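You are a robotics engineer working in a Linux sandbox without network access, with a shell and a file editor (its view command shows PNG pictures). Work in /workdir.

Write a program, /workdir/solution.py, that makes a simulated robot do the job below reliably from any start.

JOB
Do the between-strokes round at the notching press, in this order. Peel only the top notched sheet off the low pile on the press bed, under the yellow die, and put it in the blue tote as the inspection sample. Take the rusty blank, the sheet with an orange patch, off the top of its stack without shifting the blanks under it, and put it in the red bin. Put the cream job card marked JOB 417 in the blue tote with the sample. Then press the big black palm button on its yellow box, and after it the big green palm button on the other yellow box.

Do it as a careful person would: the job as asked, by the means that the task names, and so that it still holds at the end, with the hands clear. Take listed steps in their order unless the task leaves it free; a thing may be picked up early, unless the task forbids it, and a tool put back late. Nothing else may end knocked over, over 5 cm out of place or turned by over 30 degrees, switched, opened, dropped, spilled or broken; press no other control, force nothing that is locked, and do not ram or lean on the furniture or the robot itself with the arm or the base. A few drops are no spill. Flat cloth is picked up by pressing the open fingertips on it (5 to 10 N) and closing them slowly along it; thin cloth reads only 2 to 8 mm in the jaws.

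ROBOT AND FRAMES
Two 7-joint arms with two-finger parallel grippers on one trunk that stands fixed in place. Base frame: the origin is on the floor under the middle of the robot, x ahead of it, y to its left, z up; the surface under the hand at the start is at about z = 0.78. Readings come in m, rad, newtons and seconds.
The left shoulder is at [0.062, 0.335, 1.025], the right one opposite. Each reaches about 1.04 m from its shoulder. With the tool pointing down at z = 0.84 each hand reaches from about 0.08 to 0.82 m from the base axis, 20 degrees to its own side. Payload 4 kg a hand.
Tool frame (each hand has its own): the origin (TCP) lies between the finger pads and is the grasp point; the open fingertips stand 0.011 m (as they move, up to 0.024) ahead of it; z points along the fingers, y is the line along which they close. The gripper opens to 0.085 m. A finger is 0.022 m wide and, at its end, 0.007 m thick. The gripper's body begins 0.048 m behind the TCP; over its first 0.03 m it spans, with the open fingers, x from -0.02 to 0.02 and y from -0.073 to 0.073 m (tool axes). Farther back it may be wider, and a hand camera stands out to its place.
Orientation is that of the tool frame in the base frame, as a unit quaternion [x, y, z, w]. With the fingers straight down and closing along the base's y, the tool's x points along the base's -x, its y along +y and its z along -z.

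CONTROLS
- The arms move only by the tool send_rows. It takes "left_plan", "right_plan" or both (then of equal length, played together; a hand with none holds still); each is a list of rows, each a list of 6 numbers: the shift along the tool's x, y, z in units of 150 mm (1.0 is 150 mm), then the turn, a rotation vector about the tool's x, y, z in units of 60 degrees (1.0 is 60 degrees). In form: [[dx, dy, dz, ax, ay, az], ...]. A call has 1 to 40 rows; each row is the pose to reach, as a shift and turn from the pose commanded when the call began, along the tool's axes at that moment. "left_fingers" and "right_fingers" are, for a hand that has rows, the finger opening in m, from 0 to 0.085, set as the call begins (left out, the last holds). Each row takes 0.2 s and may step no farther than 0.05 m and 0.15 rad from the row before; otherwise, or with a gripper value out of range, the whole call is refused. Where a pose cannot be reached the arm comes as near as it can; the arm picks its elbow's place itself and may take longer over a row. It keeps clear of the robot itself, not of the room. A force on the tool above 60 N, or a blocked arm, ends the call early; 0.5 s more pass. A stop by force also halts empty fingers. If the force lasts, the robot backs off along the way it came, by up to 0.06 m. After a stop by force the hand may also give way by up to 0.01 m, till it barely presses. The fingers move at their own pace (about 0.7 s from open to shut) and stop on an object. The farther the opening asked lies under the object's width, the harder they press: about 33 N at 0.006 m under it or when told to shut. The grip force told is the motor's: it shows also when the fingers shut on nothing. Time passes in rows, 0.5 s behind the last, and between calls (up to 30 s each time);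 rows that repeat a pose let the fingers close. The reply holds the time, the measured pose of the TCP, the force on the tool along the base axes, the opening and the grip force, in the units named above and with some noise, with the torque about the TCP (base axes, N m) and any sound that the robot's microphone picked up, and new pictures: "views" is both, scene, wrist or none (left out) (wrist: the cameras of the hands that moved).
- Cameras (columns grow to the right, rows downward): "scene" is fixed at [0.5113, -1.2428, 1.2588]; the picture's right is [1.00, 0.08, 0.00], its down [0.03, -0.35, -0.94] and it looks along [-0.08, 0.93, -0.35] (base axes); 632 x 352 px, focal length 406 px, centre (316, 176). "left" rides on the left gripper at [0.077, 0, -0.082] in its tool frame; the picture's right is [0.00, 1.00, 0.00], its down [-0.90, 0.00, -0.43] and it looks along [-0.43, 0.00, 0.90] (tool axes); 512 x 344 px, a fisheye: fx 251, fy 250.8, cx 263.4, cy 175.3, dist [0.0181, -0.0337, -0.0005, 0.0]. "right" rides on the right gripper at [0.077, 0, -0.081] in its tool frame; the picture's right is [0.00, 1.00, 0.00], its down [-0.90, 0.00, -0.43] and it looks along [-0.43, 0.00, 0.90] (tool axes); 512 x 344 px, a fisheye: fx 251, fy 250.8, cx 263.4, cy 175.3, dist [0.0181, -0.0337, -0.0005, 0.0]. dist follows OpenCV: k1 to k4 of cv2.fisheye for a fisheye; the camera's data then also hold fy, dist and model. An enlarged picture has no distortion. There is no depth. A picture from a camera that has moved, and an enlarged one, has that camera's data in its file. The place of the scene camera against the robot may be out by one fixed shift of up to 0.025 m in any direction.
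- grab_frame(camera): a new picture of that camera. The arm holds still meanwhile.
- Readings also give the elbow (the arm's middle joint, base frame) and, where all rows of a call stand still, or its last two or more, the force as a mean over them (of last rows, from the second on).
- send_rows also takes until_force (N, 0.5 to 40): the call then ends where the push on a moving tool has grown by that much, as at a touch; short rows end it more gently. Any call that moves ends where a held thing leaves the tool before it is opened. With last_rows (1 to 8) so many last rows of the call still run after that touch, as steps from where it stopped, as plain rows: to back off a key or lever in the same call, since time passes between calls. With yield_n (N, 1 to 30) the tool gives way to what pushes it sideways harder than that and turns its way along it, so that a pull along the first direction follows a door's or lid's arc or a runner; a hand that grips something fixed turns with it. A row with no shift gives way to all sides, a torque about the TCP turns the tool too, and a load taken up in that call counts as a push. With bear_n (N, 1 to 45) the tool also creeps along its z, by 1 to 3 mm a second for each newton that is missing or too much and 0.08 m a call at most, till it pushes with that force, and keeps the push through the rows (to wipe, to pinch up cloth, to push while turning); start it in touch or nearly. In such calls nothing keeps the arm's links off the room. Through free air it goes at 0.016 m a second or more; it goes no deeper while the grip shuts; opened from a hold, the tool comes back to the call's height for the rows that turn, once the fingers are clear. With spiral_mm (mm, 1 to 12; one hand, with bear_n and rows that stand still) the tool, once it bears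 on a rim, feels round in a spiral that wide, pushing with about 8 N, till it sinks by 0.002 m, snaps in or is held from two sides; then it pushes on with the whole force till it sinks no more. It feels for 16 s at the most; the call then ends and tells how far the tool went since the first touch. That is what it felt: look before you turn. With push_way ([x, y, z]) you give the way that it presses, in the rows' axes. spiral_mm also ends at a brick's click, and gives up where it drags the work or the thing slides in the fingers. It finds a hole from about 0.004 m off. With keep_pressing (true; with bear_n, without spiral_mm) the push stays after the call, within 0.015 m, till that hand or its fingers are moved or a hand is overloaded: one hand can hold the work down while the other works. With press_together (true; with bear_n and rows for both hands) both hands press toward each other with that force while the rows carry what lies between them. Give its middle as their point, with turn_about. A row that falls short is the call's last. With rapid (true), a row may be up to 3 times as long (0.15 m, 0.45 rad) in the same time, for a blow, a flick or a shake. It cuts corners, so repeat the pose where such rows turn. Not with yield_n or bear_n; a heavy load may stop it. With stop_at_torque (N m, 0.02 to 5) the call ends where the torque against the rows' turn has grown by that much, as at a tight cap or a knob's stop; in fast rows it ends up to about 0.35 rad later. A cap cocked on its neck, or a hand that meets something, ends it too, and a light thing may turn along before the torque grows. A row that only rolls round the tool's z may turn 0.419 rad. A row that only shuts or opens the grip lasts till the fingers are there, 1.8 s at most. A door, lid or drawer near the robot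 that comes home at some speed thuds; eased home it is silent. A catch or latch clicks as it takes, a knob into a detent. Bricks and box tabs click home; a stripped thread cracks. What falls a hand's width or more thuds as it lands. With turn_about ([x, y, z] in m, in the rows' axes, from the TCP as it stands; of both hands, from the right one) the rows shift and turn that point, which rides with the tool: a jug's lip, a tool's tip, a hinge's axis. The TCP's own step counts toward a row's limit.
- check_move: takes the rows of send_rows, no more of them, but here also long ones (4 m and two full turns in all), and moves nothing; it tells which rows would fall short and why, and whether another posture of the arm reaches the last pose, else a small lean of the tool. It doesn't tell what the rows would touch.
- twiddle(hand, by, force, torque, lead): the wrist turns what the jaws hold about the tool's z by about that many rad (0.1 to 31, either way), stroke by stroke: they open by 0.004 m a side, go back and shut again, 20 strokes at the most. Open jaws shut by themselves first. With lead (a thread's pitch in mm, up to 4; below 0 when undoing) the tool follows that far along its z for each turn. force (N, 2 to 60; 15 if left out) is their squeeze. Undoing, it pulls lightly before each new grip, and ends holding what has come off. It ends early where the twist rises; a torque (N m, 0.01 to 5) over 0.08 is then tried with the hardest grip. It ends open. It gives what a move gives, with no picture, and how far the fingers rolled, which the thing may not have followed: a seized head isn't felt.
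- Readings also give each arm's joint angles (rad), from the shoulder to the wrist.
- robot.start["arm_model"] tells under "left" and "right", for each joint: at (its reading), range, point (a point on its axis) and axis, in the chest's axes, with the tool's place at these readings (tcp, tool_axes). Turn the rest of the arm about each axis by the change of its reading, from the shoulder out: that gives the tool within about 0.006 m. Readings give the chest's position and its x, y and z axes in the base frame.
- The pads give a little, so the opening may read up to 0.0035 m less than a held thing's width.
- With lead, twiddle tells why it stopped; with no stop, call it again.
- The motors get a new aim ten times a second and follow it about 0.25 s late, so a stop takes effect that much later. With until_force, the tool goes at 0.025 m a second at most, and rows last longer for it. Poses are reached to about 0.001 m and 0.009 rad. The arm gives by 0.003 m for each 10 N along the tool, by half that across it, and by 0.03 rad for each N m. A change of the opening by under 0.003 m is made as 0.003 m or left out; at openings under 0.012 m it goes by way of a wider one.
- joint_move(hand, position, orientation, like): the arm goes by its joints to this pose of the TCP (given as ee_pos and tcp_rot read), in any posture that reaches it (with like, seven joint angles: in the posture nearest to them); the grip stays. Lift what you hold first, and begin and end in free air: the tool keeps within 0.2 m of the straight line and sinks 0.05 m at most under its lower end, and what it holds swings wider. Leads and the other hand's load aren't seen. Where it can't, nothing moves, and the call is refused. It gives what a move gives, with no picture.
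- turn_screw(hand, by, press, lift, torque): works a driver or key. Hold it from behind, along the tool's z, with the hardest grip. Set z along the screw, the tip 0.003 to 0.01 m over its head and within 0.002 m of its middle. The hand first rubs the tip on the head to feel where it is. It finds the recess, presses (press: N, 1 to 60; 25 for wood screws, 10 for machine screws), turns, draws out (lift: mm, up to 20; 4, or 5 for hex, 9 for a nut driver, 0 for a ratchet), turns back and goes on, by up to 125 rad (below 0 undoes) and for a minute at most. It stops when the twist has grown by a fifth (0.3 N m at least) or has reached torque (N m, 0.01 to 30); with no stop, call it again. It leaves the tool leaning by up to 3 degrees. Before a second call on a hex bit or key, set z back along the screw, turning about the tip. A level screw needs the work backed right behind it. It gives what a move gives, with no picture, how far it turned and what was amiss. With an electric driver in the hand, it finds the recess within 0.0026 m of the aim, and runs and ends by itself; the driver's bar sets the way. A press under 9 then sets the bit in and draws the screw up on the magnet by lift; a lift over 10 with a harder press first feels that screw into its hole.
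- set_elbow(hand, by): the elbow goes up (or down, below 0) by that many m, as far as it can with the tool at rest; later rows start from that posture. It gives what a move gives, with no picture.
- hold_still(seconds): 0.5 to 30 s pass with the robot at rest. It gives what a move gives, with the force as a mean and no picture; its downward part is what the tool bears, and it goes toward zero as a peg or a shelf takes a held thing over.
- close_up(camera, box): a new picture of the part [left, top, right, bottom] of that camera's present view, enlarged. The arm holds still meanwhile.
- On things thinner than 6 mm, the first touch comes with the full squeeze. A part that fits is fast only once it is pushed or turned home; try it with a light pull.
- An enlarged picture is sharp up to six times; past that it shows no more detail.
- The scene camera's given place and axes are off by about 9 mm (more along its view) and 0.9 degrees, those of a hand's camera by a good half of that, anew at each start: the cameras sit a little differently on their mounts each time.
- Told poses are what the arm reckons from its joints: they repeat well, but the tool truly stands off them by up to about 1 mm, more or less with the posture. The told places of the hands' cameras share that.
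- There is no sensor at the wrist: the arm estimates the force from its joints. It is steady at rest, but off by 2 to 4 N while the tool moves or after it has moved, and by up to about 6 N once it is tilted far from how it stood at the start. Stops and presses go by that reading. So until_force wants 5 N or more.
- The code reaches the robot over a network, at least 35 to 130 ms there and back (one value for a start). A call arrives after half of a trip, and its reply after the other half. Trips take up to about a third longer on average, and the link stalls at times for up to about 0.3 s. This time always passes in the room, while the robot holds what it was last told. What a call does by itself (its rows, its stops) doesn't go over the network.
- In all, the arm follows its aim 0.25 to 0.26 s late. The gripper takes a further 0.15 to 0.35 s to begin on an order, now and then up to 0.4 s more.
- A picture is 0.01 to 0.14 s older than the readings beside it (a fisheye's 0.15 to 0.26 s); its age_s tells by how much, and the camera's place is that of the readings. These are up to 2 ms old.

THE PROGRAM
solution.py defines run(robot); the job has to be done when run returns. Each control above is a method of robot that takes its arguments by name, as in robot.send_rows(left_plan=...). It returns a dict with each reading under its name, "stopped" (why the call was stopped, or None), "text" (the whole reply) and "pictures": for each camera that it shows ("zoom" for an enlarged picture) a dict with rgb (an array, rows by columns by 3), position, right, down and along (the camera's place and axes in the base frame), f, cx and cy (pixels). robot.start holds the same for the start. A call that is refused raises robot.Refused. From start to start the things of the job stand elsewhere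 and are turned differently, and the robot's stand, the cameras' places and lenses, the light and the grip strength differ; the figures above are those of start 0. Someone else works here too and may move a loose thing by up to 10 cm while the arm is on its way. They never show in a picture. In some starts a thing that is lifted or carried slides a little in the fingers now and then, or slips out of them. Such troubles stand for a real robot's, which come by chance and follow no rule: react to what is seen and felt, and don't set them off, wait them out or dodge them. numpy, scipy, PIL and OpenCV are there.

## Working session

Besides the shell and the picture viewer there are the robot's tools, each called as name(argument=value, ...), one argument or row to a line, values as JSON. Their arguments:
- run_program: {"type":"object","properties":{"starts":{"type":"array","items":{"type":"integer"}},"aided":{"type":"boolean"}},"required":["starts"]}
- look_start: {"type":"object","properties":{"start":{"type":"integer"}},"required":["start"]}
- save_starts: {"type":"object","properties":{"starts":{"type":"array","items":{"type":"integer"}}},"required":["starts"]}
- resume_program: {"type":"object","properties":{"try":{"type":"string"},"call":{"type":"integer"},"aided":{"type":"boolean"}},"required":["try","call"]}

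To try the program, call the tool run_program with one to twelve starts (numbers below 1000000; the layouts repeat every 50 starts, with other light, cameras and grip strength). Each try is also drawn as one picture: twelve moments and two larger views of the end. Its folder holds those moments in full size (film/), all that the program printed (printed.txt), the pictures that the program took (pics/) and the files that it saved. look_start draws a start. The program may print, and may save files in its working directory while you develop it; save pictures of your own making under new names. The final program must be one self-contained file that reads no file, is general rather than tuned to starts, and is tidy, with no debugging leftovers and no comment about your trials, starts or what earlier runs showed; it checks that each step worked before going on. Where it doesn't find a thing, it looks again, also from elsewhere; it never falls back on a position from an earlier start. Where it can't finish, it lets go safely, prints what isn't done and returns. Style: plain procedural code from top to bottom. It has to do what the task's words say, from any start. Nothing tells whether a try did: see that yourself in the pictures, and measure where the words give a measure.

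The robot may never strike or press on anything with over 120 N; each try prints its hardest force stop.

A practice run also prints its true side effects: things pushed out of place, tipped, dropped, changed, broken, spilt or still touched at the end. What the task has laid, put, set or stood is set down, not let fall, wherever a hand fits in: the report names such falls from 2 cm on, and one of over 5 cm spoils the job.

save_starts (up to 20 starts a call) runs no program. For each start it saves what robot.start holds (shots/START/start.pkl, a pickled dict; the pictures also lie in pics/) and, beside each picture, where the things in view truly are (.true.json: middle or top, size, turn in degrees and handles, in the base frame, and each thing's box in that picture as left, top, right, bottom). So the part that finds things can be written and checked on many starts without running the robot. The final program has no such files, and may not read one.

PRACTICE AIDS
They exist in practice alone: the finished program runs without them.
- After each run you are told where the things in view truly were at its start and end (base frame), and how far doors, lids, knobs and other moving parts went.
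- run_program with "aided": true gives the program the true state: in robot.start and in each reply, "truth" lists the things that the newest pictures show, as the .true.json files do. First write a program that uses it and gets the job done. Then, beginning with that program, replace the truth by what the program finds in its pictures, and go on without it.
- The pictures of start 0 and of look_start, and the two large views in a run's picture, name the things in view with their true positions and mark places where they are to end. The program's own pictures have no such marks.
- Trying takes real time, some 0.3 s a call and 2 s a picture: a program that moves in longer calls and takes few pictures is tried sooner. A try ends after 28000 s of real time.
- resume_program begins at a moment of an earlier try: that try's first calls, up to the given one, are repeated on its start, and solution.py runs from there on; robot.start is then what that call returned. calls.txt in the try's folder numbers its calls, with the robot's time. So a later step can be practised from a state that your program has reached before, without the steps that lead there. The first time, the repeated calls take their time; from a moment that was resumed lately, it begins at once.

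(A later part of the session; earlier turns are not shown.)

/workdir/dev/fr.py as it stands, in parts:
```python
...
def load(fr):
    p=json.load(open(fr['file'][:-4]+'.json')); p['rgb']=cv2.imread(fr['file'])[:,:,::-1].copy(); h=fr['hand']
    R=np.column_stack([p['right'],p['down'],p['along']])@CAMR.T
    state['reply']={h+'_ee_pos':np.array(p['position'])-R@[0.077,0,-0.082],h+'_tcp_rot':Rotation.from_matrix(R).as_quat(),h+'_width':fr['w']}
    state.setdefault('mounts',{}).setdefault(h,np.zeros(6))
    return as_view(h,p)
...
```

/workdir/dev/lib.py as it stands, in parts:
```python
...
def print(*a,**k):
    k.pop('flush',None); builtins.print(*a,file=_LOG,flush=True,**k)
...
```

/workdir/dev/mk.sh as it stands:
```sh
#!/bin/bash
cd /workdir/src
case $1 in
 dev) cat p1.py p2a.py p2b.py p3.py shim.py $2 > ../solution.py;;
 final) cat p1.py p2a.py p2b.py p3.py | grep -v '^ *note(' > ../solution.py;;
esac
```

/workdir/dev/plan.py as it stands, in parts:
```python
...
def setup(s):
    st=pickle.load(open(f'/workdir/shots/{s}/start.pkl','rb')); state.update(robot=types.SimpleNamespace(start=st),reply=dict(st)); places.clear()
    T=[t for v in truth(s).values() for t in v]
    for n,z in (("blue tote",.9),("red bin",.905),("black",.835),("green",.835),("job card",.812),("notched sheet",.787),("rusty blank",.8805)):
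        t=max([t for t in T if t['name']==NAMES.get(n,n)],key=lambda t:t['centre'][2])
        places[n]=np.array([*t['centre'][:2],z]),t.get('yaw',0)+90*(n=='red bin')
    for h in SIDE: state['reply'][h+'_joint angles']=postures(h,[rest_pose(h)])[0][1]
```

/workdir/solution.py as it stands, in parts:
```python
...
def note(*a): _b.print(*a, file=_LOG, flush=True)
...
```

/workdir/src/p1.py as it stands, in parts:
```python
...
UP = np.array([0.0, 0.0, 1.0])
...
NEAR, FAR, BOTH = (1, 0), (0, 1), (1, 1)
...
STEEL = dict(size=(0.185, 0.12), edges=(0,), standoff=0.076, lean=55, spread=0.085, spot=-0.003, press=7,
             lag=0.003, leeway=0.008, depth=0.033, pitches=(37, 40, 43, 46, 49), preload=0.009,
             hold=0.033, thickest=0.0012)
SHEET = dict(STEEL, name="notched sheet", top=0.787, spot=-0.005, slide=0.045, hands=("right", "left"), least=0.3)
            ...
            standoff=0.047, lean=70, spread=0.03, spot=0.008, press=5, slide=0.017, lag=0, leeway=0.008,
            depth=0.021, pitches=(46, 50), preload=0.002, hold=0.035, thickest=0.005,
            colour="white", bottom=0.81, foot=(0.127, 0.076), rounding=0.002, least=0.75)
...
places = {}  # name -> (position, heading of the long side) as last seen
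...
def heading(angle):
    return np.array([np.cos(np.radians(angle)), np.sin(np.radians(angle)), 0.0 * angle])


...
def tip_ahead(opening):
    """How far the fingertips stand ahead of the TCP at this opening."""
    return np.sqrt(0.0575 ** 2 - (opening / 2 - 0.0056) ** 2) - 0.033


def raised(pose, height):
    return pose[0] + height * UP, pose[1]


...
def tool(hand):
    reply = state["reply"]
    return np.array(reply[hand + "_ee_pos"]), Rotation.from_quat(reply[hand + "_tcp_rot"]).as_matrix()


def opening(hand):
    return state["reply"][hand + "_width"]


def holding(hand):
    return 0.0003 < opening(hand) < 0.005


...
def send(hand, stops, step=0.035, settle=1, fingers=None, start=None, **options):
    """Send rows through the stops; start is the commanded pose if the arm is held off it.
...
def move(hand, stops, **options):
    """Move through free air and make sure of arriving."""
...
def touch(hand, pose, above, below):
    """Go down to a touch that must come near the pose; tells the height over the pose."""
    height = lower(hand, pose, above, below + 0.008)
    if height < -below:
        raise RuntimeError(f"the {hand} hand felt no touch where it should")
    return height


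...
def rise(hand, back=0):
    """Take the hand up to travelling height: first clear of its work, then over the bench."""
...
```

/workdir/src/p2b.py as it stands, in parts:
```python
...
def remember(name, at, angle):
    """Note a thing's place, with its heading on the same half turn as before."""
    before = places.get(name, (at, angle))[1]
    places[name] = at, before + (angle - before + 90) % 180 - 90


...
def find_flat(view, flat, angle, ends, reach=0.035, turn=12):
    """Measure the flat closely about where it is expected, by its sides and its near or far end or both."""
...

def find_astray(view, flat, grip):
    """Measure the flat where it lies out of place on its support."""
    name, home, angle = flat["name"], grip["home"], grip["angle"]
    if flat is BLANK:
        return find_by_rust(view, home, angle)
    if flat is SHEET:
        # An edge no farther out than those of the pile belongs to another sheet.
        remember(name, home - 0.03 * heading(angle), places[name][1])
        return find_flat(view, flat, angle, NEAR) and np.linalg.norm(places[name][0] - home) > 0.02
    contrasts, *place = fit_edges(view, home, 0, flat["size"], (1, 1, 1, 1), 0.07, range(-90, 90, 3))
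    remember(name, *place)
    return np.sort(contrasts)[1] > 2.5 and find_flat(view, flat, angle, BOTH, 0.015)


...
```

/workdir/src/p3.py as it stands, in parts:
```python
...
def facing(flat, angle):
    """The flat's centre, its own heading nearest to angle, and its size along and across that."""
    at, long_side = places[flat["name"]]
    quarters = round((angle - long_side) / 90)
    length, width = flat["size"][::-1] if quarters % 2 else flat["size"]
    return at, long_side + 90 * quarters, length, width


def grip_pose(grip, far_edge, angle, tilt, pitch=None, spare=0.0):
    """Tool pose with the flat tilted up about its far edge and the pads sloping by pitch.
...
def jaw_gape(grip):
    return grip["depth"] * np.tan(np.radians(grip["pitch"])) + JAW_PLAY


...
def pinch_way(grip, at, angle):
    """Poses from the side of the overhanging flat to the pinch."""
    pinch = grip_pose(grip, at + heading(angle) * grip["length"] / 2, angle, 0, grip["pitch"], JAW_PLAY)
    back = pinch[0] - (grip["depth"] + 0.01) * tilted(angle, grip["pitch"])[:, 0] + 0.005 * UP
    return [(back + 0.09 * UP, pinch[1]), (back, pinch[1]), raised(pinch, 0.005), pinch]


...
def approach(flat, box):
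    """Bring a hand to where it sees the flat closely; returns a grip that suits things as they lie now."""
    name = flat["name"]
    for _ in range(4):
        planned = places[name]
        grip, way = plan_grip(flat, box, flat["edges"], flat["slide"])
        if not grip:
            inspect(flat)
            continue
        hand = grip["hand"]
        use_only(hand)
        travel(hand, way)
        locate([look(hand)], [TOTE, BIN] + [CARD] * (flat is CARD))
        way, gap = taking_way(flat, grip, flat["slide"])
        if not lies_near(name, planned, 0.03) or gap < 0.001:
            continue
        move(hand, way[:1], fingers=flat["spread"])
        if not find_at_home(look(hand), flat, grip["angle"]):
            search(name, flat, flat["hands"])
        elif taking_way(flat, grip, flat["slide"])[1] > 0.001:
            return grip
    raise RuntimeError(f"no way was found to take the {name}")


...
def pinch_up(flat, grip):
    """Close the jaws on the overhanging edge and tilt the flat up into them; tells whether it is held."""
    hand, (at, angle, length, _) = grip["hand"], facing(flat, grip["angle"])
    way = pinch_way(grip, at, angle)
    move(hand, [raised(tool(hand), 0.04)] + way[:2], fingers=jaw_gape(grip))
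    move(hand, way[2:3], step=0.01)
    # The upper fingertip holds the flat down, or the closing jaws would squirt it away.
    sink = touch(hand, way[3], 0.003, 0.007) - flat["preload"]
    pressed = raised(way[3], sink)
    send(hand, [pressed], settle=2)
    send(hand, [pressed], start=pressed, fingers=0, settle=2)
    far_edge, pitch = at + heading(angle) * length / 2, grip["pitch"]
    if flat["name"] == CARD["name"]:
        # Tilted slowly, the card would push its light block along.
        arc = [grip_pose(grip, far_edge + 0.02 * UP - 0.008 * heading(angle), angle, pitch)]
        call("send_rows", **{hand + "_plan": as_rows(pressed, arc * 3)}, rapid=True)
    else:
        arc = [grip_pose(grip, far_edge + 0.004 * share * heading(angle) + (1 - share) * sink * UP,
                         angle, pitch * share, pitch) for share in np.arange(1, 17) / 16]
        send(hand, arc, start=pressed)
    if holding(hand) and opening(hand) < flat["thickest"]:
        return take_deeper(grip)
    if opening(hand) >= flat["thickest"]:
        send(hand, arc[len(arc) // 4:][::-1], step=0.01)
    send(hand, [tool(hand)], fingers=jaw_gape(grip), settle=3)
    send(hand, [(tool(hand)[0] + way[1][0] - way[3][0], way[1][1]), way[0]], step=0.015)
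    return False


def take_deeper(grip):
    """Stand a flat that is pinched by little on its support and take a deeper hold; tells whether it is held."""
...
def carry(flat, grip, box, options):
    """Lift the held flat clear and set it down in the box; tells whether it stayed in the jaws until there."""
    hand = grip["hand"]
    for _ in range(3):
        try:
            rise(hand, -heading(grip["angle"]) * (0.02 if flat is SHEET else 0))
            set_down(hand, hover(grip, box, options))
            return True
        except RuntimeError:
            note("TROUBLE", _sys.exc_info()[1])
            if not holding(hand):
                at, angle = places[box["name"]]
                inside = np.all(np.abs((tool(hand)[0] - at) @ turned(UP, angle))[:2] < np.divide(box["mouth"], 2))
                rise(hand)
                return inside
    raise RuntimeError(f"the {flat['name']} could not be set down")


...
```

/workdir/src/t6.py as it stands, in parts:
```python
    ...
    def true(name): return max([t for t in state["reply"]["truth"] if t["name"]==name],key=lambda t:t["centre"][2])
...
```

```bash
cd /workdir; python - <<'E'
p='src/p2b.py'; s=open(p).read()
if 'def find_astray' not in s: p='src/p2a.py'; s=open(p).read()
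old='''        # An edge no farther out than those of the pile belongs to another sheet.
        remember(name, home - 0.03 * heading(angle), places[name][1])
        return find_flat(view, flat, angle, NEAR) and np.linalg.norm(places[name][0] - home) > 0.02
'''
new='''        # If the sheet was carried off, an edge no farther out than those of the pile belongs to another.
        remember(name, home - 0.03 * heading(angle), places[name][1])
        return find_flat(view, flat, angle, NEAR) and (not grip.get("carried off")
                                                       or np.linalg.norm(places[name][0] - home) > 0.02)
'''
assert old in s; open(p,'w').write(s.replace(old,new))
p='src/p3.py'; s=open(p).read()
old='''    hand = grip["hand"]
    for _ in range(3):
        try:
            rise(hand, -heading'''
new='''    hand, grip["carried off"] = grip["hand"], True
    for _ in range(3):
        try:
            rise(hand, -heading'''
assert old in s; s=s.replace(old,new)
old='''                rise(hand)
                return inside
'''
new='''                grip["carried off"] = np.linalg.norm(tool(hand)[0] - grip["home"]) > 0.18
                rise(hand)
                return inside
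'''
assert old in s; s=s.replace(old,new)
old='''    sink = touch(hand, way[3], 0.003, 0.007) - flat["preload"]
'''
new='''    sink = touch(hand, way[3], 0.003, 0.007) - flat["preload"] - flat["firmer"] * (grip["pitch"] - flat["pitches"][0])
'''
assert old in s; s=s.replace(old,new)
open(p,'w').write(s)
p='src/p1.py'; s=open(p).read()
s=s.replace('preload=0.009,\n','preload=0.009, firmer=0.0007,\n').replace('preload=0.002, hold','preload=0.002, firmer=0, hold')
open(p,'w').write(s)
E
cat > src/t13.py <<'E'
_transfer = transfer
def transfer(flat, box):
    if flat is SHEET:
        try: _transfer(flat, box); note("RECOVERED", flat["name"])
        except RuntimeError as e: note("FAILED", e); print("FAILED", e)
def press_button(colour): pass
E
dev/mk.sh dev t13.py; grep -n firmer solution.py
```

```text
32:             lag=0.003, leeway=0.008, depth=0.033, pitches=(37, 40, 43, 46, 49), preload=0.009, firmer=0.0007,
38:            depth=0.021, pitches=(46, 50), preload=0.002, firmer=0, hold=0.035, thickest=0.005,
1033:    sink = touch(hand, way[3], 0.003, 0.007) - flat["preload"] - flat["firmer"] * (grip["pitch"] - flat["pitches"][0])
```

run_program(
  starts=[241,341],
  aided=true,
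)

```text
start 241: the program ran to its end; ended at 570 s after 223 calls; force stops 0; side effects: notched tipped; notched tipped; notched tipped; notched tipped; notched tipped; notched tipped; picture: runs/075_start241/film.png
truly, at the start (base frame, m): notched sheet middle [0.819, -0.103, 0.787], turned -77.0 degrees; dispatch tote middle [0.461, -0.138, 0.84], turned 180.0 degrees; rusty blank middle [0.702, 0.334, 0.88], turned -90.0 degrees; reject bin middle [0.353, 0.472, 0.842], turned 90.0 degrees; job card middle [0.3, 0.054, 0.811], turned -90.0 degrees; black palm button middle [0.535, 0.08, 0.849], slid to -0.0 (shut 0.0, open 0.006); green palm button middle [0.535, -0.3, 0.849], slid to -0.0 (shut 0.0, open 0.006); counter reset button middle [0.515, 0.255, 0.852], slid to -0.0 (shut 0.0, open 0.005); mode selector middle [0.53, 0.35, 0.854], turned to 0.0 degrees (shut 0.0, open 60.0); stop button middle [0.52, 0.415, 0.852], slid to -0.0 (shut 0.0, open 0.005); start button middle [0.52, 0.465, 0.852], slid to -0.0 (shut 0.0, open 0.005); sanding block middle [0.3, 0.054, 0.795], turned -90.0 degrees; steel blank middle [0.702, 0.334, 0.879], turned -91.0 degrees; steel blank middle [0.702, 0.334, 0.879], turned -91.0 degrees; steel blank middle [0.702, 0.334, 0.878], turned -91.0 degrees; steel blank middle [0.701, 0.335, 0.875], turned -92.0 degrees
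truly, at the end (base frame, m): dispatch tote middle [0.461, -0.138, 0.84], turned 180.0 degrees; rusty blank middle [0.702, 0.334, 0.88], turned -90.0 degrees; reject bin middle [0.353, 0.472, 0.842], turned 90.0 degrees; job card middle [0.3, 0.054, 0.811], turned -90.0 degrees; black palm button middle [0.535, 0.08, 0.849], slid to -0.0 (shut 0.0, open 0.006); green palm button middle [0.535, -0.3, 0.849], slid to -0.0 (shut 0.0, open 0.006); big spanner middle [0.255, 0.774, 0.785], turned -88.0 degrees; marker pen middle [0.35, 0.75, 0.789], turned -82.0 degrees; emergency stop knob middle [0.535, 0.53, 0.869], slid to 0.0 (shut 0.0, open 0.008)
truly, parts that move: black palm button slides from 0 (shut) to 6 (open) mm: -0 at the start, -0 to -0 on the way, -0 at the end; green palm button slides from 0 (shut) to 6 (open) mm: -0 at the start, -0 to -0 on the way, -0 at the end; counter reset button slides from 0 (shut) to 5 (open) mm: -0 at the start, -0 to -0 on the way, -0 at the end; mode selector turns from 0 (shut) to 60 (open) degrees: 0 at the start, 0 to 0 on the way, 0 at the end; stop button slides from 0 (shut) to 5 (open) mm: -0 at the start, -0 to -0 on the way, -0 at the end; start button slides from 0 (shut) to 5 (open) mm: -0 at the start, -0 to -0 on the way, -0 at the end; emergency stop knob slides from 0 (shut) to 8 (open) mm: 0 at the start, 0 to 0 on the way, 0 at the end; mains isolator turns from 0 (shut) to 90 (open) degrees: 90 at the start, 90 to 90 on the way, 90 at the end
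FAILED the notched sheet was not found
The round is done.

start 341: the program ran to its end; ended at 372 s after 173 calls; force stops 0; side effects: none; picture: runs/075_start341/film.png
truly, at the start (base frame, m): notched sheet middle [0.819, -0.103, 0.787], turned -77.0 degrees; dispatch tote middle [0.461, -0.138, 0.84], turned 180.0 degrees; rusty blank middle [0.702, 0.334, 0.88], turned -90.0 degrees; reject bin middle [0.353, 0.472, 0.842], turned 90.0 degrees; job card middle [0.3, 0.054, 0.811], turned -90.0 degrees; black palm button middle [0.535, 0.08, 0.849], slid to -0.0 (shut 0.0, open 0.006); green palm button middle [0.535, -0.3, 0.849], slid to -0.0 (shut 0.0, open 0.006); sanding block middle [0.3, 0.054, 0.795], turned -90.0 degrees; counter reset button middle [0.515, 0.255, 0.852], slid to -0.0 (shut 0.0, open 0.005); mode selector middle [0.53, 0.35, 0.854], turned to 0.0 degrees (shut 0.0, open 60.0)
truly, at the end (base frame, m): notched sheet middle [0.494, -0.156, 0.784], turned 179.0 degrees; dispatch tote middle [0.461, -0.138, 0.84], turned 180.0 degrees; rusty blank middle [0.702, 0.334, 0.88], turned -90.0 degrees; reject bin middle [0.353, 0.472, 0.842], turned 90.0 degrees; job card middle [0.3, 0.054, 0.811], turned -90.0 degrees; black palm button middle [0.535, 0.08, 0.849], slid to -0.0 (shut 0.0, open 0.006); green palm button middle [0.535, -0.3, 0.849], slid to -0.0 (shut 0.0, open 0.006); big spanner middle [0.255, 0.774, 0.785], turned -88.0 degrees; marker pen middle [0.35, 0.75, 0.789], turned -82.0 degrees; emergency stop knob middle [0.535, 0.53, 0.869], slid to 0.0 (shut 0.0, open 0.008)
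truly, parts that move: black palm button slides from 0 (shut) to 6 (open) mm: -0 at the start, -0 to -0 on the way, -0 at the end; green palm button slides from 0 (shut) to 6 (open) mm: -0 at the start, -0 to -0 on the way, -0 at the end; counter reset button slides from 0 (shut) to 5 (open) mm: -0 at the start, -0 to -0 on the way, -0 at the end; mode selector turns from 0 (shut) to 60 (open) degrees: 0 at the start, 0 to 0 on the way, 0 at the end; stop button slides from 0 (shut) to 5 (open) mm: -0 at the start, -0 to -0 on the way, -0 at the end; start button slides from 0 (shut) to 5 (open) mm: -0 at the start, -0 to -0 on the way, -0 at the end; emergency stop knob slides from 0 (shut) to 8 (open) mm: 0 at the start, 0 to 0 on the way, 0 at the end; mains isolator turns from 0 (shut) to 90 (open) degrees: 90 at the start, 90 to 90 on the way, 90 at the end
The round is done.
```

```bash
cd /workdir; for s in 241 341; do echo == $s; grep -a "^GRIP\|pinch_up<transfer\|TRUE\|lower<touch\|EDGES" runs/075_start$s/log.txt | grep -v "move<" | sed 's/np.float64//g' | cut -c1-150 | head -60; done
```

```text
== 241
GRIP None inf
EDGES [0.5064 3.2798 1.8536 0.3588]
GRIP ['right', 13, 46, 1, 60, -0.0185] 12.876616380810248
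EDGES [ 0.4578  3.2413  1.8249 -0.0846]
 64 154.9 r send_rows  send<lower<touch [ 0.8142 -0.1032  0.7998] F [ 0.8 -1.   1.7] w 0.0851 0.1  the force on the tool change
      TRUE notched sheet [0.79, -0.11, 0.787] -79.0 tilt 0
EDGES [5.5462 0.1458 3.0369 0.9168]
 72 168.8 r send_rows  send<lower<touch [ 0.7844 -0.1094  0.8002] F [-0.2 -0.3  1.8] w 0.0851 0.0  the force on the tool change
      TRUE notched sheet [0.779, -0.113, 0.787] -78.0 tilt 0
EDGES [ 5.3789 -0.3022  3.4054  1.7915]
 80 181.4 r send_rows  send<lower<touch [ 0.7737 -0.1122  0.8   ] F [ 0.4 -0.3  2.6] w 0.0851 0.0  the force on the tool change
      TRUE notched sheet [0.776, -0.113, 0.787] -78.0 tilt 0
EDGES [ 5.6262 -0.4366  3.5527  1.8173]
 89 198.5 r send_rows  send<lower<touch [ 0.7383 -0.1498  0.7842] F [ 0.2 -2.3  3.3] w 0.0428 0.3  the force on the tool change
 90 199.7 r send_rows  send<pinch_up<transfer [ 0.7381 -0.1497  0.7775] F [-3.5 -3.  14.7] w 0.0439 3.9  
 91 201.9 r send_rows  send<pinch_up<transfer [ 0.7373 -0.1489  0.7846] F [-8.5 -2.2 20.6] w 0.0239 24.0  
 92 203.5 r send_rows  send<pinch_up<transfer [ 0.7407 -0.1506  0.8047] F [ 0.2 -2.4  0.4] w 0.0 18.3  the held thing left the tool
 93 205.5 r send_rows  send<pinch_up<transfer [ 0.7406 -0.1507  0.8047] F [-0.1 -2.5 -0.1] w 0.0428 0.1  
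 94 208.2 r send_rows  send<pinch_up<transfer [ 0.7084 -0.157   0.9136] F [-0.6 -2.1 -0.4] w 0.0428 0.1  
      TRUE notched sheet [0.808, -0.104, 0.787] -75.0 tilt 0
EDGES [4.6782 0.4959 1.5756 0.5966]
102 231.2 r send_rows  send<lower<touch [ 0.7992 -0.1027  0.7999] F [ 1.5 -0.2  2.1] w 0.0851 0.2  the force on the tool change
      TRUE notched sheet [0.788, -0.111, 0.787] -74.0 tilt 0
EDGES [5.7783 0.1808 2.8158 1.5519]
110 244.4 r send_rows  send<lower<touch [ 0.7834 -0.111   0.8   ] F [0.  0.1 2.3] w 0.0851 0.8  the force on the tool change
      TRUE notched sheet [0.777, -0.113, 0.787] -76.0 tilt 0
EDGES [ 5.7522 -0.3557  3.3005  1.78  ]
119 262.0 r send_rows  send<lower<touch [ 0.7392 -0.1503  0.7847] F [-1.7 -0.4  1.5] w 0.0428 0.3  the force on the tool change
120 263.2 r send_rows  send<pinch_up<transfer [ 0.7404 -0.1495  0.7803] F [-3.7 -1.5 14.7] w 0.0448 5.1  
121 265.6 r send_rows  send<pinch_up<transfer [ 0.7431 -0.1491  0.788 ] F [-1.7 -3.9 21.4] w 0.0268 22.5  
122 267.1 r send_rows  send<pinch_up<transfer [ 0.7414 -0.1509  0.8038] F [-1.  -1.2  0.1] w 0.0 19.5  the held thing left the tool
123 269.4 r send_rows  send<pinch_up<transfer [ 0.7416 -0.1509  0.8034] F [-0.5 -1.4 -0.1] w 0.0428 0.1  
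124 272.1 r send_rows  send<pinch_up<transfer [ 0.709  -0.1567  0.9139] F [-1.9 -4.1 -0.3] w 0.0428 0.0  
      TRUE notched sheet [0.814, -0.103, 0.787] -75.0 tilt 0
EDGES [5.6005 0.49   0.6041 1.4978]
131 297.4 r send_rows  send<lower<touch [ 0.8009 -0.096   0.7999] F [ 0.5 -0.5  1.5] w 0.0851 0.7  the force on the tool change
      TRUE notched sheet [0.792, -0.114, 0.787] -73.0 tilt 0
EDGES [5.5094 0.2836 2.4954 1.0805]
139 310.7 r send_rows  send<lower<touch [ 0.7862 -0.1148  0.8   ] F [-0.3 -0.1  2.7] w 0.0851 0.2  the force on the tool change
      TRUE notched sheet [0.778, -0.114, 0.787] -75.0 tilt 0
EDGES [ 5.6248 -0.192   3.1193  1.8351]
147 323.0 r send_rows  send<lower<touch [ 0.7727 -0.1139  0.8   ] F [ 0.5 -0.1  3. ] w 0.0851 0.7  the force on the tool change
      TRUE notched sheet [0.774, -0.113, 0.786] -75.0 tilt 0
EDGES [ 5.8367 -0.3972  3.2956  1.801 ]
156 340.3 r send_rows  send<lower<touch [ 0.7378 -0.1513  0.7846] F [ 0.2 -0.7  2.9] w 0.0419 0.5  the force on the tool change
157 341.5 r send_rows  send<pinch_up<transfer [ 0.7374 -0.1507  0.7759] F [-1.4 -1.9 11.3] w 0.0432 2.8  
158 343.3 r send_rows  send<pinch_up<transfer [ 0.7363 -0.1505  0.7684] F [ 0.3 -1.9  2.1] w 0.0 19.2  the held thing left the tool
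159 347.3 r send_rows  send<pinch_up<transfer [ 0.7668 -0.1426  0.8632] F [ 0.4 -1.1  0.4] w 0.0 18.5   heard: thud, thud, click, thud
160 349.4 r send_rows  send<pinch_up<transfer [ 0.7668 -0.1427  0.8635] F [ 0.8 -0.9  0.4] w 0.0428 0.0  
161 351.6 r send_rows  send<pinch_up<transfer [ 0.7082 -0.1582  0.9142] F [ 0.3 -2.8  0.1] w 0.0428 0.0  
      TRUE notched sheet [0.56, -0.084, 0.092] 100.0 tilt 89
EDGES [1.3373 0.8588 1.3465 0.8593]
== 341
GRIP None inf
EDGES [0.9149 3.8245 2.2151 0.2831]
GRIP ['right', 13, 46, 1, 60, -0.0185] 12.695282406010769
EDGES [0.5282 3.6304 2.2571 0.1179]
 63 149.5 r send_rows  send<lower<touch [ 0.8175 -0.1028  0.8008] F [-1.4  0.3  2.8] w 0.0853 0.6  the force on the tool change
      TRUE notched sheet [0.785, -0.11, 0.787] -76.0 tilt 0
EDGES [ 6.2361 -0.0121  3.4687  1.8236]
 71 162.8 r send_rows  send<lower<touch [ 0.7826 -0.1102  0.801 ] F [-1.   0.5  2.2] w 0.0853 0.5  the force on the tool change
      TRUE notched sheet [0.778, -0.112, 0.787] -76.0 tilt 0
EDGES [ 6.3122 -0.2741  3.9434  2.0286]
 79 174.7 r send_rows  send<lower<touch [ 0.7765 -0.1113  0.801 ] F [-1.7  0.9  3.3] w 0.0853 0.5  the force on the tool change
EDGES [ 6.28   -0.4399  3.821   2.0792]
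 88 191.1 r send_rows  send<lower<touch [ 0.7399 -0.1498  0.7854] F [-0.4 -0.9  2.9] w 0.0418 1.0  the force on the tool change
 89 192.3 r send_rows  send<pinch_up<transfer [ 0.7422 -0.1492  0.783 ] F [-2.8 -0.9 17.1] w 0.0431 5.5  
 90 194.5 r send_rows  send<pinch_up<transfer [ 0.7449 -0.1498  0.7889] F [-2.8 -2.2 22.4] w 0.0267 38.0  
 91 198.4 r send_rows  send<pinch_up<transfer [ 0.7705 -0.1435  0.8653] F [1.2 1.5 1.5] w 0.0012 22.8  
 92 202.2 r send_rows  send<pinch_up<transfer [ 0.7446 -0.1508  0.8147] F [-2.4 -1.4 14.2] w 0.0155 40.7  
 93 204.2 r send_rows  send<pinch_up<transfer [ 0.7423 -0.1509  0.8033] F [ 0.6 -1.4  0.8] w 0.0425 0.0  
 94 206.8 r send_rows  send<pinch_up<transfer [ 0.7105 -0.1566  0.9134] F [-1.1  1.5 -1.5] w 0.0425 0.1  
      TRUE notched sheet [0.787, -0.111, 0.787] -73.0 tilt 0
EDGES [6.125  0.2626 3.0453 1.7934]
102 229.3 r send_rows  send<lower<touch [ 0.7847 -0.1119  0.801 ] F [-0.3 -1.4  0.3] w 0.0853 0.4  the force on the tool change
      TRUE notched sheet [0.778, -0.111, 0.787] -74.0 tilt 0
EDGES [ 6.2377 -0.2116  3.7419  2.2302]
110 241.1 r send_rows  send<lower<touch [ 0.7769 -0.1117  0.8008] F [-0.1  0.9  0.8] w 0.0853 0.5  the force on the tool change
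      TRUE notched sheet [0.775, -0.112, 0.787] -76.0 tilt 0
EDGES [ 6.4785 -0.4342  4.0291  2.6596]
119 257.4 r send_rows  send<lower<touch [ 0.7411 -0.1501  0.7852] F [-1.8 -1.   3.3] w 0.0428 0.5  the force on the tool change
120 258.5 r send_rows  send<pinch_up<transfer [ 0.7422 -0.1501  0.7828] F [-3.1 -1.8 17.3] w 0.044 6.1  
121 260.8 r send_rows  send<pinch_up<transfer [ 0.7448 -0.1517  0.7888] F [-1.8 -3.3 23.7] w 0.026 35.0  
122 262.6 r send_rows  send<pinch_up<transfer [ 0.7437 -0.1507  0.8072] F [0.9 0.2 0.6] w 0.0 32.8  the held thing left the tool
123 264.6 r send_rows  send<pinch_up<transfer [ 0.7438 -0.1507  0.8074] F [ 0.8 -0.2  0.9] w 0.0425 0.1  
124 267.2 r send_rows  send<pinch_up<transfer [ 0.7113 -0.1578  0.9138] F [-0.4 -0.4 -1.6] w 0.0425 0.1  
      TRUE notched sheet [0.807, -0.103, 0.787] -73.0 tilt 0
EDGES [4.8893 0.7471 2.4034 0.5798]
131 292.1 r send_rows  send<lower<touch [ 0.8051 -0.1039  0.8008] F [ 1.7 -1.5  0.3] w 0.0853 0.1  the force on the tool change
      TRUE notched sheet [0.783, -0.11, 0.787] -75.0 tilt 0
EDGES [ 6.0494 -0.002   3.3728  2.0782]
139 305.4 r send_rows  send<lower<touch [ 0.7823 -0.1105  0.8011] F [0.6 0.9 1.4] w 0.0853 0.1  the force on the tool change
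      TRUE notched sheet [0.776, -0.111, 0.787] -76.0 tilt 0
EDGES [ 6.3585 -0.2322  4.0034  2.5074]
148 322.2 r send_rows  send<lower<touch [ 0.742  -0.1491  0.7854] F [0.  0.2 1.6] w 0.0425 0.8  the force on the tool change
149 323.4 r send_rows  send<pinch_up<transfer [ 0.7432 -0.1484  0.7825] F [-1.4 -1.7 16.8] w 0.0437 6.4  
150 325.0 r send_rows  send<pinch_up<transfer [ 0.7467 -0.1497  0.7888] F [-1.4 -1.6 20.3] w 0.0273 40.8  
151 329.0 r send_rows  send<pinch_up<transfer [ 0.7714 -0.1424  0.8642] F [-2.1 -1.3  2.2] w 0.0009 33.5  
      TRUE notched sheet [0.498, -0.17, 1.118] 179.0 tilt 80
      TRUE notched sheet [0.391, -0.139, 1.113] 179.0 tilt 90
      TRUE notched sheet [0.494, -0.156, 0.784] 179.0 tilt 0
```

View /workdir/runs/075_start241/film.png

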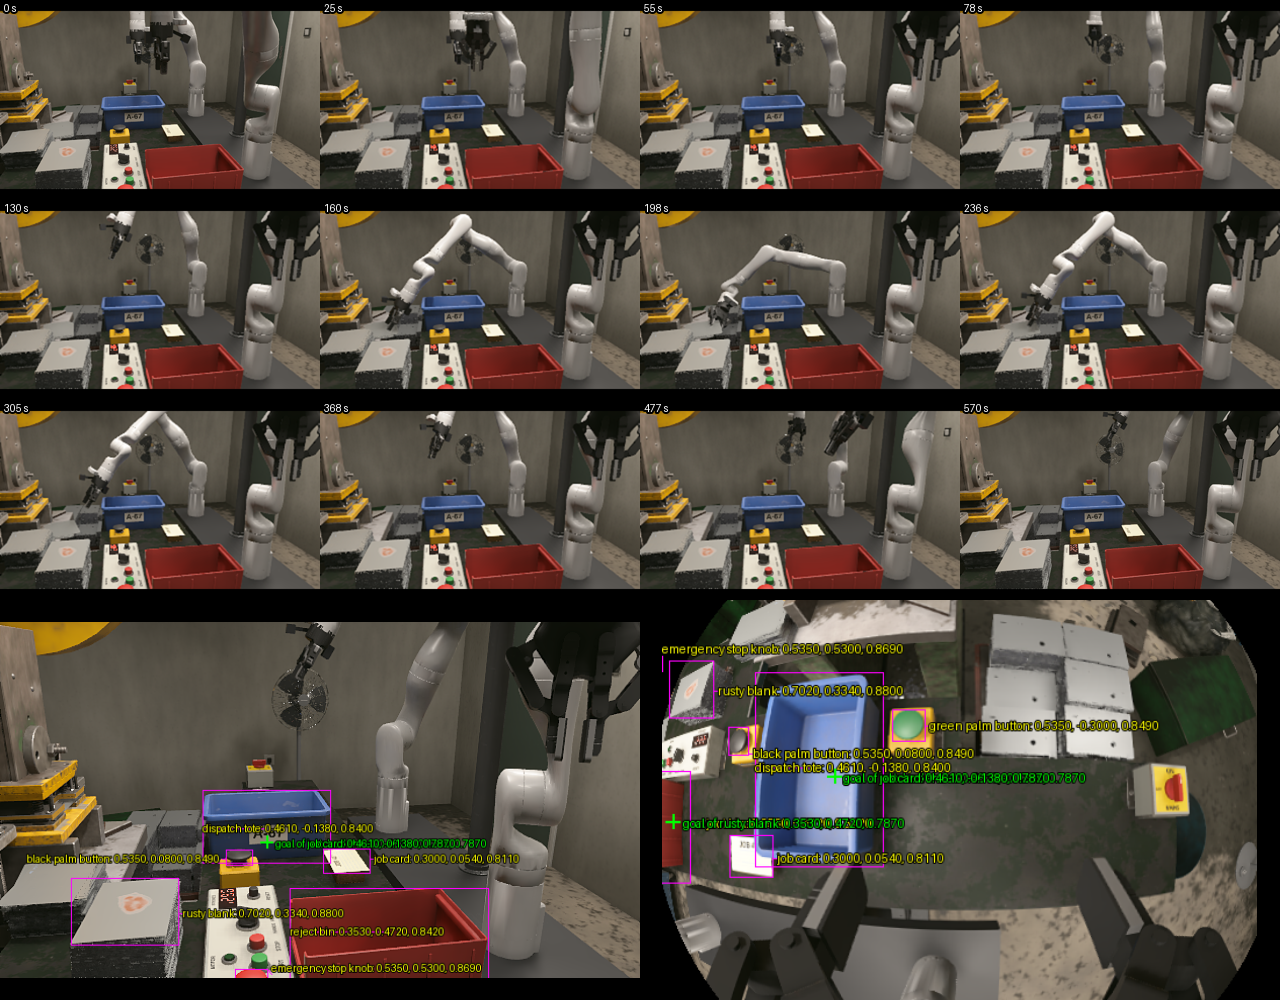

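```bash
cd /workdir; python - <<'E'
p='src/p3.py'; s=open(p).read()
s=s.replace(''' - flat["firmer"] * (grip["pitch"] - flat["pitches"][0])''','')
open(p,'w').write(s)
p='src/p1.py'; s=open(p).read()
s=s.replace(' firmer=0.0007,','').replace(' firmer=0,','')
open(p,'w').write(s)
E
dev/mk.sh dev; cat dev/plan.py; cat > /tmp/c.py <<'E'
exec(open('/workdir/dev/plan.py').read())
setup(41)
at,angle,length,width=facing(SHEET,0)
print(at,angle,places['black'])
for pitch,skew,roll,off in ((37,0,1,0),(37,0,1,-0.2),(37,0,1,0.2),(40,20,1,-0.1),(46,60,1,-0.1),(49,60,1,-0.1)):
    g=dict(angle=angle,length=length,width=width,depth=0.033,hold=0.033,pitch=pitch,roll=roll,skew=skew*roll,offset=off*width)
    p,R=pinch_way(g,at-0.045*heading(angle),angle)[3]
    w=jaw_gape(g); out=[]
    for sy in (-1,1):
        for sx in (-1,1):
            out.append(p+R@[sx*0.011,sy*w/2,tip_ahead(w)])
    print(pitch,skew,off,np.round(p,4),[tuple(np.round(o,4)) for o in out])
E
python /tmp/c.py | sed 's/np.float64//g'; python - <<'E'
import json,glob
for f in glob.glob('/workdir/shots/41/pics/*.true.json')+glob.glob('/workdir/shots/41/*.true.json'):
    for t in json.load(open(f)) if isinstance(json.load(open(f)),list) else json.load(open(f)).get('things',[]):
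        if 'notch' in t['name'] or 'bed' in t['name'] or 'press' in t['name']: print(f[-22:],t['name'],t.get('centre'),t.get('size'),t.get('yaw'))
E
```

```text
import sys,pickle,types,time
sys.path.insert(0,'/workdir')
from tab import truth
exec(''.join(open('/workdir/src/'+f).read() for f in ['p1.py','p2a.py','p2b.py','p3.py']))
np.set_printoptions(precision=3,suppress=True,linewidth=200)
note=lambda *a:None
NAMES={"blue tote":"dispatch tote","red bin":"reject bin","black":"black palm button","green":"green palm button"}
def setup(s):
    st=pickle.load(open(f'/workdir/shots/{s}/start.pkl','rb')); state.update(robot=types.SimpleNamespace(start=st),reply=dict(st)); places.clear()
    T=[t for v in truth(s).values() for t in v]
    for n,z in (("blue tote",.9),("red bin",.905),("black",.835),("green",.835),("job card",.812),("notched sheet",.787),("rusty blank",.8805)):
        t=max([t for t in T if t['name']==NAMES.get(n,n)],key=lambda t:t['centre'][2])
        places[n]=np.array([*t['centre'][:2],z]),t.get('yaw',0)+90*(n=='red bin')
    for h in SIDE: state['reply'][h+'_joint angles']=postures(h,[rest_pose(h)])[0][1]
[ 0.819 -0.103  0.787] 13.0 (array([0.535, 0.08 , 0.835]), 0)
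37 0 0 [ 0.729 -0.124  0.788] [((0.7397), (-0.1326), (0.7611)), ((0.7347), (-0.1112), (0.7611)), ((0.7589), (-0.1282), (0.7874)), ((0.754), (-0.1067), (0.7874))]
37 0 -0.2 [ 0.737 -0.16   0.788] [((0.748), (-0.1687), (0.7611)), ((0.743), (-0.1472), (0.7611)), ((0.7673), (-0.1642), (0.7874)), ((0.7623), (-0.1428), (0.7874))]
37 0 0.2 [ 0.72  -0.088  0.788] [((0.7313), (-0.0966), (0.7611)), ((0.7264), (-0.0751), (0.7611)), ((0.7506), (-0.0921), (0.7874)), ((0.7457), (-0.0707), (0.7874))]
40 20 -0.1 [ 0.733 -0.146  0.79 ] [((0.7414), (-0.1465), (0.7601)), ((0.7312), (-0.1277), (0.7649)), ((0.7638), (-0.1414), (0.7874)), ((0.7535), (-0.1225), (0.7923))]
46 60 -0.1 [ 0.74  -0.15   0.788] [((0.7363), (-0.1369), (0.7581)), ((0.721), (-0.1292), (0.7718)), ((0.7659), (-0.1301), (0.7873)), ((0.7505), (-0.1223), (0.8011))]
49 60 -0.1 [ 0.742 -0.149  0.788] [((0.7348), (-0.1374), (0.7573)), ((0.7202), (-0.1295), (0.7716)), ((0.7686), (-0.1296), (0.7874)), ((0.754), (-0.1217), (0.8018))]
cs/000_scene.true.json notched sheet [0.819, -0.103, 0.787] [0.185, 0.12, 0.001] -77.0
cs/000_right.true.json notched sheet [0.819, -0.103, 0.787] [0.185, 0.12, 0.001] -77.0
ics/000_left.true.json notched sheet [0.819, -0.103, 0.787] [0.185, 0.12, 0.001] -77.0
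```

```bash
cd /workdir; python - <<'E'
import glob,re,numpy as np
num=lambda l,k=0:[float(x) for x in re.findall(r'\[([^\]]*)\]',l)[k].split()]
rows=[]
for f in sorted(glob.glob('runs/0[5-7]*/log.txt')):
    L=open(f,errors='ignore').read().split('\n'); g=None
    for i,l in enumerate(L):
        if l.startswith('GRIP [') : g=re.sub(r"np.float64|[\[\]'()]","",l).split(',')
        if 'send<lower<touch' in l and i+2<len(L) and 'pinch_up<transfer' in L[i+1]:
            p,q,F=num(l),num(L[i+1]),num(L[i+1],1)
            if p[0]>0.68 and p[2]<0.80 and ' r ' in l[:14] or p[0]>0.68 and p[2]<0.80:
                rows.append((f[5:18],g[2],g[4],g[5].split()[0][:6],round(1000*(q[2]-p[2]),1),round(F[2]-num(l,1)[2],1)))
import collections
d=collections.defaultdict(list)
for r in rows: d[r[1:4]].append(r[4:])
for k in sorted(d): print(k,d[k][:14])
E
ls runs/074_start241/pics | sed -n 18,26p
```

```text
(' 37', ' 0', '0.0') [(-1.3, 5.9), (-1.7, 7.9), (-2.1, 7.3), (-1.4, 8.8), (-1.5, 8.7), (-1.9, 8.4), (-1.4, 8.3), (-1.8, 8.1), (-2.6, 7.8), (-1.9, 9.4), (-1.6, 7.5), (-1.8, 7.9), (-1.4, 8.2), (-1.5, 8.8)]
(' 40', ' 0', '0.0') [(-1.2, 7.5), (-1.3, 8.7), (-1.7, 7.5), (-1.6, 8.6), (-1.7, 9.1), (-2.7, 6.7), (-1.7, 7.1), (-1.7, 8.6), (-2.3, 7.5), (-1.6, 6.7), (-1.7, 8.4), (-1.6, 8.0), (-1.6, 6.3), (-1.5, 5.3)]
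(' 40', ' 40', '0.0') [(-2.5, 8.7)]
(' 46', ' 60', '-0.018') [(-1.2, 8.9), (-1.6, 6.5), (-1.2, 8.0), (-1.2, 8.8), (-1.8, 9.0), (-1.5, 7.9), (-6.7, 11.4), (-4.4, 13.2), (-8.7, 8.4), (-2.4, 14.2), (-2.4, 14.0), (-2.9, 15.2)]
(' 46', ' 60', '0.0') [(-1.6, 9.7)]
(' 49', ' 60', '-0.018') [(-1.2, 8.2)]
025_left.png
028_left.json
028_left.png
037_right.json
037_right.png
041_right.json
041_right.png
046_right.json
046_right.png
```

```bash
cd /workdir; cat > src/t14.py <<'E'
def pinch_up(flat, grip):
    hand, (at, angle, length, _) = grip["hand"], facing(flat, grip["angle"])
    way = pinch_way(grip, at, angle)
    move(hand, [raised(tool(hand), 0.04)] + way[:2], fingers=jaw_gape(grip))
    move(hand, way[2:3], step=0.01)
    sink = touch(hand, way[3], 0.003, 0.007) - flat["preload"]
    pressed = raised(way[3], sink)
    send(hand, [pressed], settle=2)
    far_edge, pitch = at + heading(angle) * length / 2, grip["pitch"]
    arc = [grip_pose(grip, far_edge + 0.004 * share * heading(angle) + (1 - share) * sink * UP,
                     angle, pitch * share, pitch) for share in _SHARES]
    send(hand, arc, start=pressed, fingers=0)
    if holding(hand) and opening(hand) < flat["thickest"]:
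        return take_deeper(grip)
    raise RuntimeError("pinch lost")
_SHARES = np.r_[0.02, 0.04, np.arange(1, 8) / 7]
_transfer = transfer
def transfer(flat, box):
    if flat is SHEET:
        try: _transfer(flat, box); note("RECOVERED", flat["name"])
        except RuntimeError as e: note("FAILED", e); print("FAILED", e)
def press_button(colour): pass
E
dev/mk.sh dev t14.py
```

```text
(no output)
```

run_program(
  starts=[241,341,391],
  aided=true,
)

```text
start 241: the program ran to its end; ended at 256 s after 118 calls; force stops 0; side effects: none; picture: runs/076_start241/film.png
truly, at the start (base frame, m): notched sheet middle [0.819, -0.103, 0.787], turned -77.0 degrees; dispatch tote middle [0.461, -0.138, 0.84], turned 180.0 degrees; rusty blank middle [0.702, 0.334, 0.88], turned -90.0 degrees; reject bin middle [0.353, 0.472, 0.842], turned 90.0 degrees; job card middle [0.3, 0.054, 0.811], turned -90.0 degrees; black palm button middle [0.535, 0.08, 0.849], slid to -0.0 (shut 0.0, open 0.006); green palm button middle [0.535, -0.3, 0.849], slid to -0.0 (shut 0.0, open 0.006); counter reset button middle [0.515, 0.255, 0.852], slid to -0.0 (shut 0.0, open 0.005); mode selector middle [0.53, 0.35, 0.854], turned to 0.0 degrees (shut 0.0, open 60.0); stop button middle [0.52, 0.415, 0.852], slid to -0.0 (shut 0.0, open 0.005); start button middle [0.52, 0.465, 0.852], slid to -0.0 (shut 0.0, open 0.005); sanding block middle [0.3, 0.054, 0.795], turned -90.0 degrees; steel blank middle [0.702, 0.334, 0.879], turned -91.0 degrees; steel blank middle [0.702, 0.334, 0.879], turned -91.0 degrees; steel blank middle [0.702, 0.334, 0.878], turned -91.0 degrees; steel blank middle [0.701, 0.335, 0.875], turned -92.0 degrees
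truly, at the end (base frame, m): notched sheet middle [0.493, -0.156, 0.784], turned 180.0 degrees; dispatch tote middle [0.461, -0.138, 0.84], turned 180.0 degrees; rusty blank middle [0.702, 0.334, 0.88], turned -90.0 degrees; reject bin middle [0.353, 0.472, 0.842], turned 90.0 degrees; job card middle [0.3, 0.054, 0.811], turned -90.0 degrees; black palm button middle [0.535, 0.08, 0.849], slid to -0.0 (shut 0.0, open 0.006); green palm button middle [0.535, -0.3, 0.849], slid to -0.0 (shut 0.0, open 0.006); sanding block middle [0.3, 0.054, 0.795], turned -90.0 degrees; big spanner middle [0.255, 0.774, 0.785], turned -88.0 degrees; marker pen middle [0.35, 0.75, 0.789], turned -82.0 degrees; emergency stop knob middle [0.535, 0.53, 0.869], slid to 0.0 (shut 0.0, open 0.008)
truly, parts that move: black palm button slides from 0 (shut) to 6 (open) mm: -0 at the start, -0 to -0 on the way, -0 at the end; green palm button slides from 0 (shut) to 6 (open) mm: -0 at the start, -0 to -0 on the way, -0 at the end; counter reset button slides from 0 (shut) to 5 (open) mm: -0 at the start, -0 to -0 on the way, -0 at the end; mode selector turns from 0 (shut) to 60 (open) degrees: 0 at the start, 0 to 0 on the way, 0 at the end; stop button slides from 0 (shut) to 5 (open) mm: -0 at the start, -0 to -0 on the way, -0 at the end; start button slides from 0 (shut) to 5 (open) mm: -0 at the start, -0 to -0 on the way, -0 at the end; emergency stop knob slides from 0 (shut) to 8 (open) mm: 0 at the start, 0 to 0 on the way, 0 at the end; mains isolator turns from 0 (shut) to 90 (open) degrees: 90 at the start, 90 to 90 on the way, 90 at the end
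The round is done.

start 341: the program ran to its end; ended at 198 s after 90 calls; force stops 0; side effects: notched is still touched; picture: runs/076_start341/film.png
truly, at the start (base frame, m): notched sheet middle [0.819, -0.103, 0.787], turned -77.0 degrees; dispatch tote middle [0.461, -0.138, 0.84], turned 180.0 degrees; rusty blank middle [0.702, 0.334, 0.88], turned -90.0 degrees; reject bin middle [0.353, 0.472, 0.842], turned 90.0 degrees; job card middle [0.3, 0.054, 0.811], turned -90.0 degrees; black palm button middle [0.535, 0.08, 0.849], slid to -0.0 (shut 0.0, open 0.006); green palm button middle [0.535, -0.3, 0.849], slid to -0.0 (shut 0.0, open 0.006); sanding block middle [0.3, 0.054, 0.795], turned -90.0 degrees; counter reset button middle [0.515, 0.255, 0.852], slid to -0.0 (shut 0.0, open 0.005); mode selector middle [0.53, 0.35, 0.854], turned to 0.0 degrees (shut 0.0, open 60.0)
truly, at the end (base frame, m): notched sheet middle [0.796, -0.106, 0.821], turned -74.0 degrees; dispatch tote middle [0.461, -0.138, 0.84], turned 180.0 degrees; rusty blank middle [0.702, 0.334, 0.88], turned -90.0 degrees; reject bin middle [0.353, 0.472, 0.842], turned 90.0 degrees; job card middle [0.3, 0.054, 0.811], turned -90.0 degrees; black palm button middle [0.535, 0.08, 0.849], slid to -0.0 (shut 0.0, open 0.006); green palm button middle [0.535, -0.3, 0.849], slid to -0.0 (shut 0.0, open 0.006); notched sheet middle [0.812, -0.099, 0.784], turned -80.0 degrees; notched sheet middle [0.809, -0.098, 0.783], turned -81.0 degrees; notched sheet middle [0.807, -0.097, 0.781], turned -82.0 degrees; notched sheet middle [0.816, -0.1, 0.786], turned -79.0 degrees; notched sheet middle [0.814, -0.097, 0.785], turned -81.0 degrees; notched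 sheet middle [0.811, -0.096, 0.783], turned -82.0 degrees; notched sheet middle [0.811, -0.094, 0.782], turned -84.0 degrees; steel blank middle [0.967, -0.106, 0.915], turned -90.0 degrees; steel offcut middle [0.927, -0.306, 0.788], turned -90.0 degrees
truly, parts that move: black palm button slides from 0 (shut) to 6 (open) mm: -0 at the start, -0 to -0 on the way, -0 at the end; green palm button slides from 0 (shut) to 6 (open) mm: -0 at the start, -0 to -0 on the way, -0 at the end; counter reset button slides from 0 (shut) to 5 (open) mm: -0 at the start, -0 to -0 on the way, -0 at the end; mode selector turns from 0 (shut) to 60 (open) degrees: 0 at the start, 0 to 0 on the way, 0 at the end; stop button slides from 0 (shut) to 5 (open) mm: -0 at the start, -0 to -0 on the way, -0 at the end; start button slides from 0 (shut) to 5 (open) mm: -0 at the start, -0 to -0 on the way, -0 at the end; emergency stop knob slides from 0 (shut) to 8 (open) mm: 0 at the start, 0 to 0 on the way, 0 at the end; mains isolator turns from 0 (shut) to 90 (open) degrees: 90 at the start, 90 to 90 on the way, 90 at the end
FAILED pinch lost
The round is done.

start 391: the program ran to its end; ended at 160 s after 68 calls; force stops 0; side effects: notched is still touched; picture: runs/076_start391/film.png
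truly, at the start (base frame, m): notched sheet middle [0.819, -0.103, 0.787], turned -77.0 degrees; dispatch tote middle [0.461, -0.138, 0.84], turned 180.0 degrees; rusty blank middle [0.702, 0.334, 0.88], turned -90.0 degrees; reject bin middle [0.353, 0.472, 0.842], turned 90.0 degrees; job card middle [0.3, 0.054, 0.811], turned -90.0 degrees; black palm button middle [0.535, 0.08, 0.849], slid to -0.0 (shut 0.0, open 0.006); green palm button middle [0.535, -0.3, 0.849], slid to -0.0 (shut 0.0, open 0.006); mains isolator middle [0.43, -0.78, 0.863], turned to 90.0 degrees (shut 0.0, open 90.0); counter reset button middle [0.515, 0.255, 0.852], slid to -0.0 (shut 0.0, open 0.005); sanding block middle [0.3, 0.054, 0.795], turned -90.0 degrees; mode selector middle [0.53, 0.35, 0.854], turned to 0.0 degrees (shut 0.0, open 60.0)
truly, at the end (base frame, m): notched sheet middle [0.796, -0.105, 0.813], turned -73.0 degrees; dispatch tote middle [0.461, -0.138, 0.84], turned 180.0 degrees; rusty blank middle [0.702, 0.334, 0.88], turned -90.0 degrees; reject bin middle [0.353, 0.472, 0.842], turned 90.0 degrees; job card middle [0.3, 0.054, 0.811], turned -90.0 degrees; black palm button middle [0.535, 0.08, 0.849], slid to -0.0 (shut 0.0, open 0.006); green palm button middle [0.535, -0.3, 0.849], slid to -0.0 (shut 0.0, open 0.006); notched sheet middle [0.807, -0.097, 0.781], turned -82.0 degrees; notched sheet middle [0.809, -0.098, 0.783], turned -81.0 degrees; notched sheet middle [0.812, -0.099, 0.784], turned -80.0 degrees; notched sheet middle [0.816, -0.1, 0.786], turned -79.0 degrees; notched sheet middle [0.811, -0.096, 0.783], turned -82.0 degrees; notched sheet middle [0.814, -0.097, 0.785], turned -81.0 degrees; notched sheet middle [0.811, -0.094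, 0.782], turned -84.0 degrees; steel blank middle [0.967, -0.106, 0.915], turned -90.0 degrees; steel offcut middle [0.927, -0.306, 0.788], turned -90.0 degrees
truly, parts that move: black palm button slides from 0 (shut) to 6 (open) mm: -0 at the start, -0 to -0 on the way, -0 at the end; green palm button slides from 0 (shut) to 6 (open) mm: -0 at the start, -0 to -0 on the way, -0 at the end; mains isolator turns from 0 (shut) to 90 (open) degrees: 90 at the start, 90 to 90 on the way, 90 at the end; counter reset button slides from 0 (shut) to 5 (open) mm: -0 at the start, -0 to -0 on the way, -0 at the end; mode selector turns from 0 (shut) to 60 (open) degrees: 0 at the start, 0 to 0 on the way, 0 at the end; stop button slides from 0 (shut) to 5 (open) mm: -0 at the start, -0 to -0 on the way, -0 at the end; start button slides from 0 (shut) to 5 (open) mm: -0 at the start, -0 to -0 on the way, -0 at the end; emergency stop knob slides from 0 (shut) to 8 (open) mm: 0 at the start, 0 to 0 on the way, 0 at the end
FAILED pinch lost
The round is done.
```

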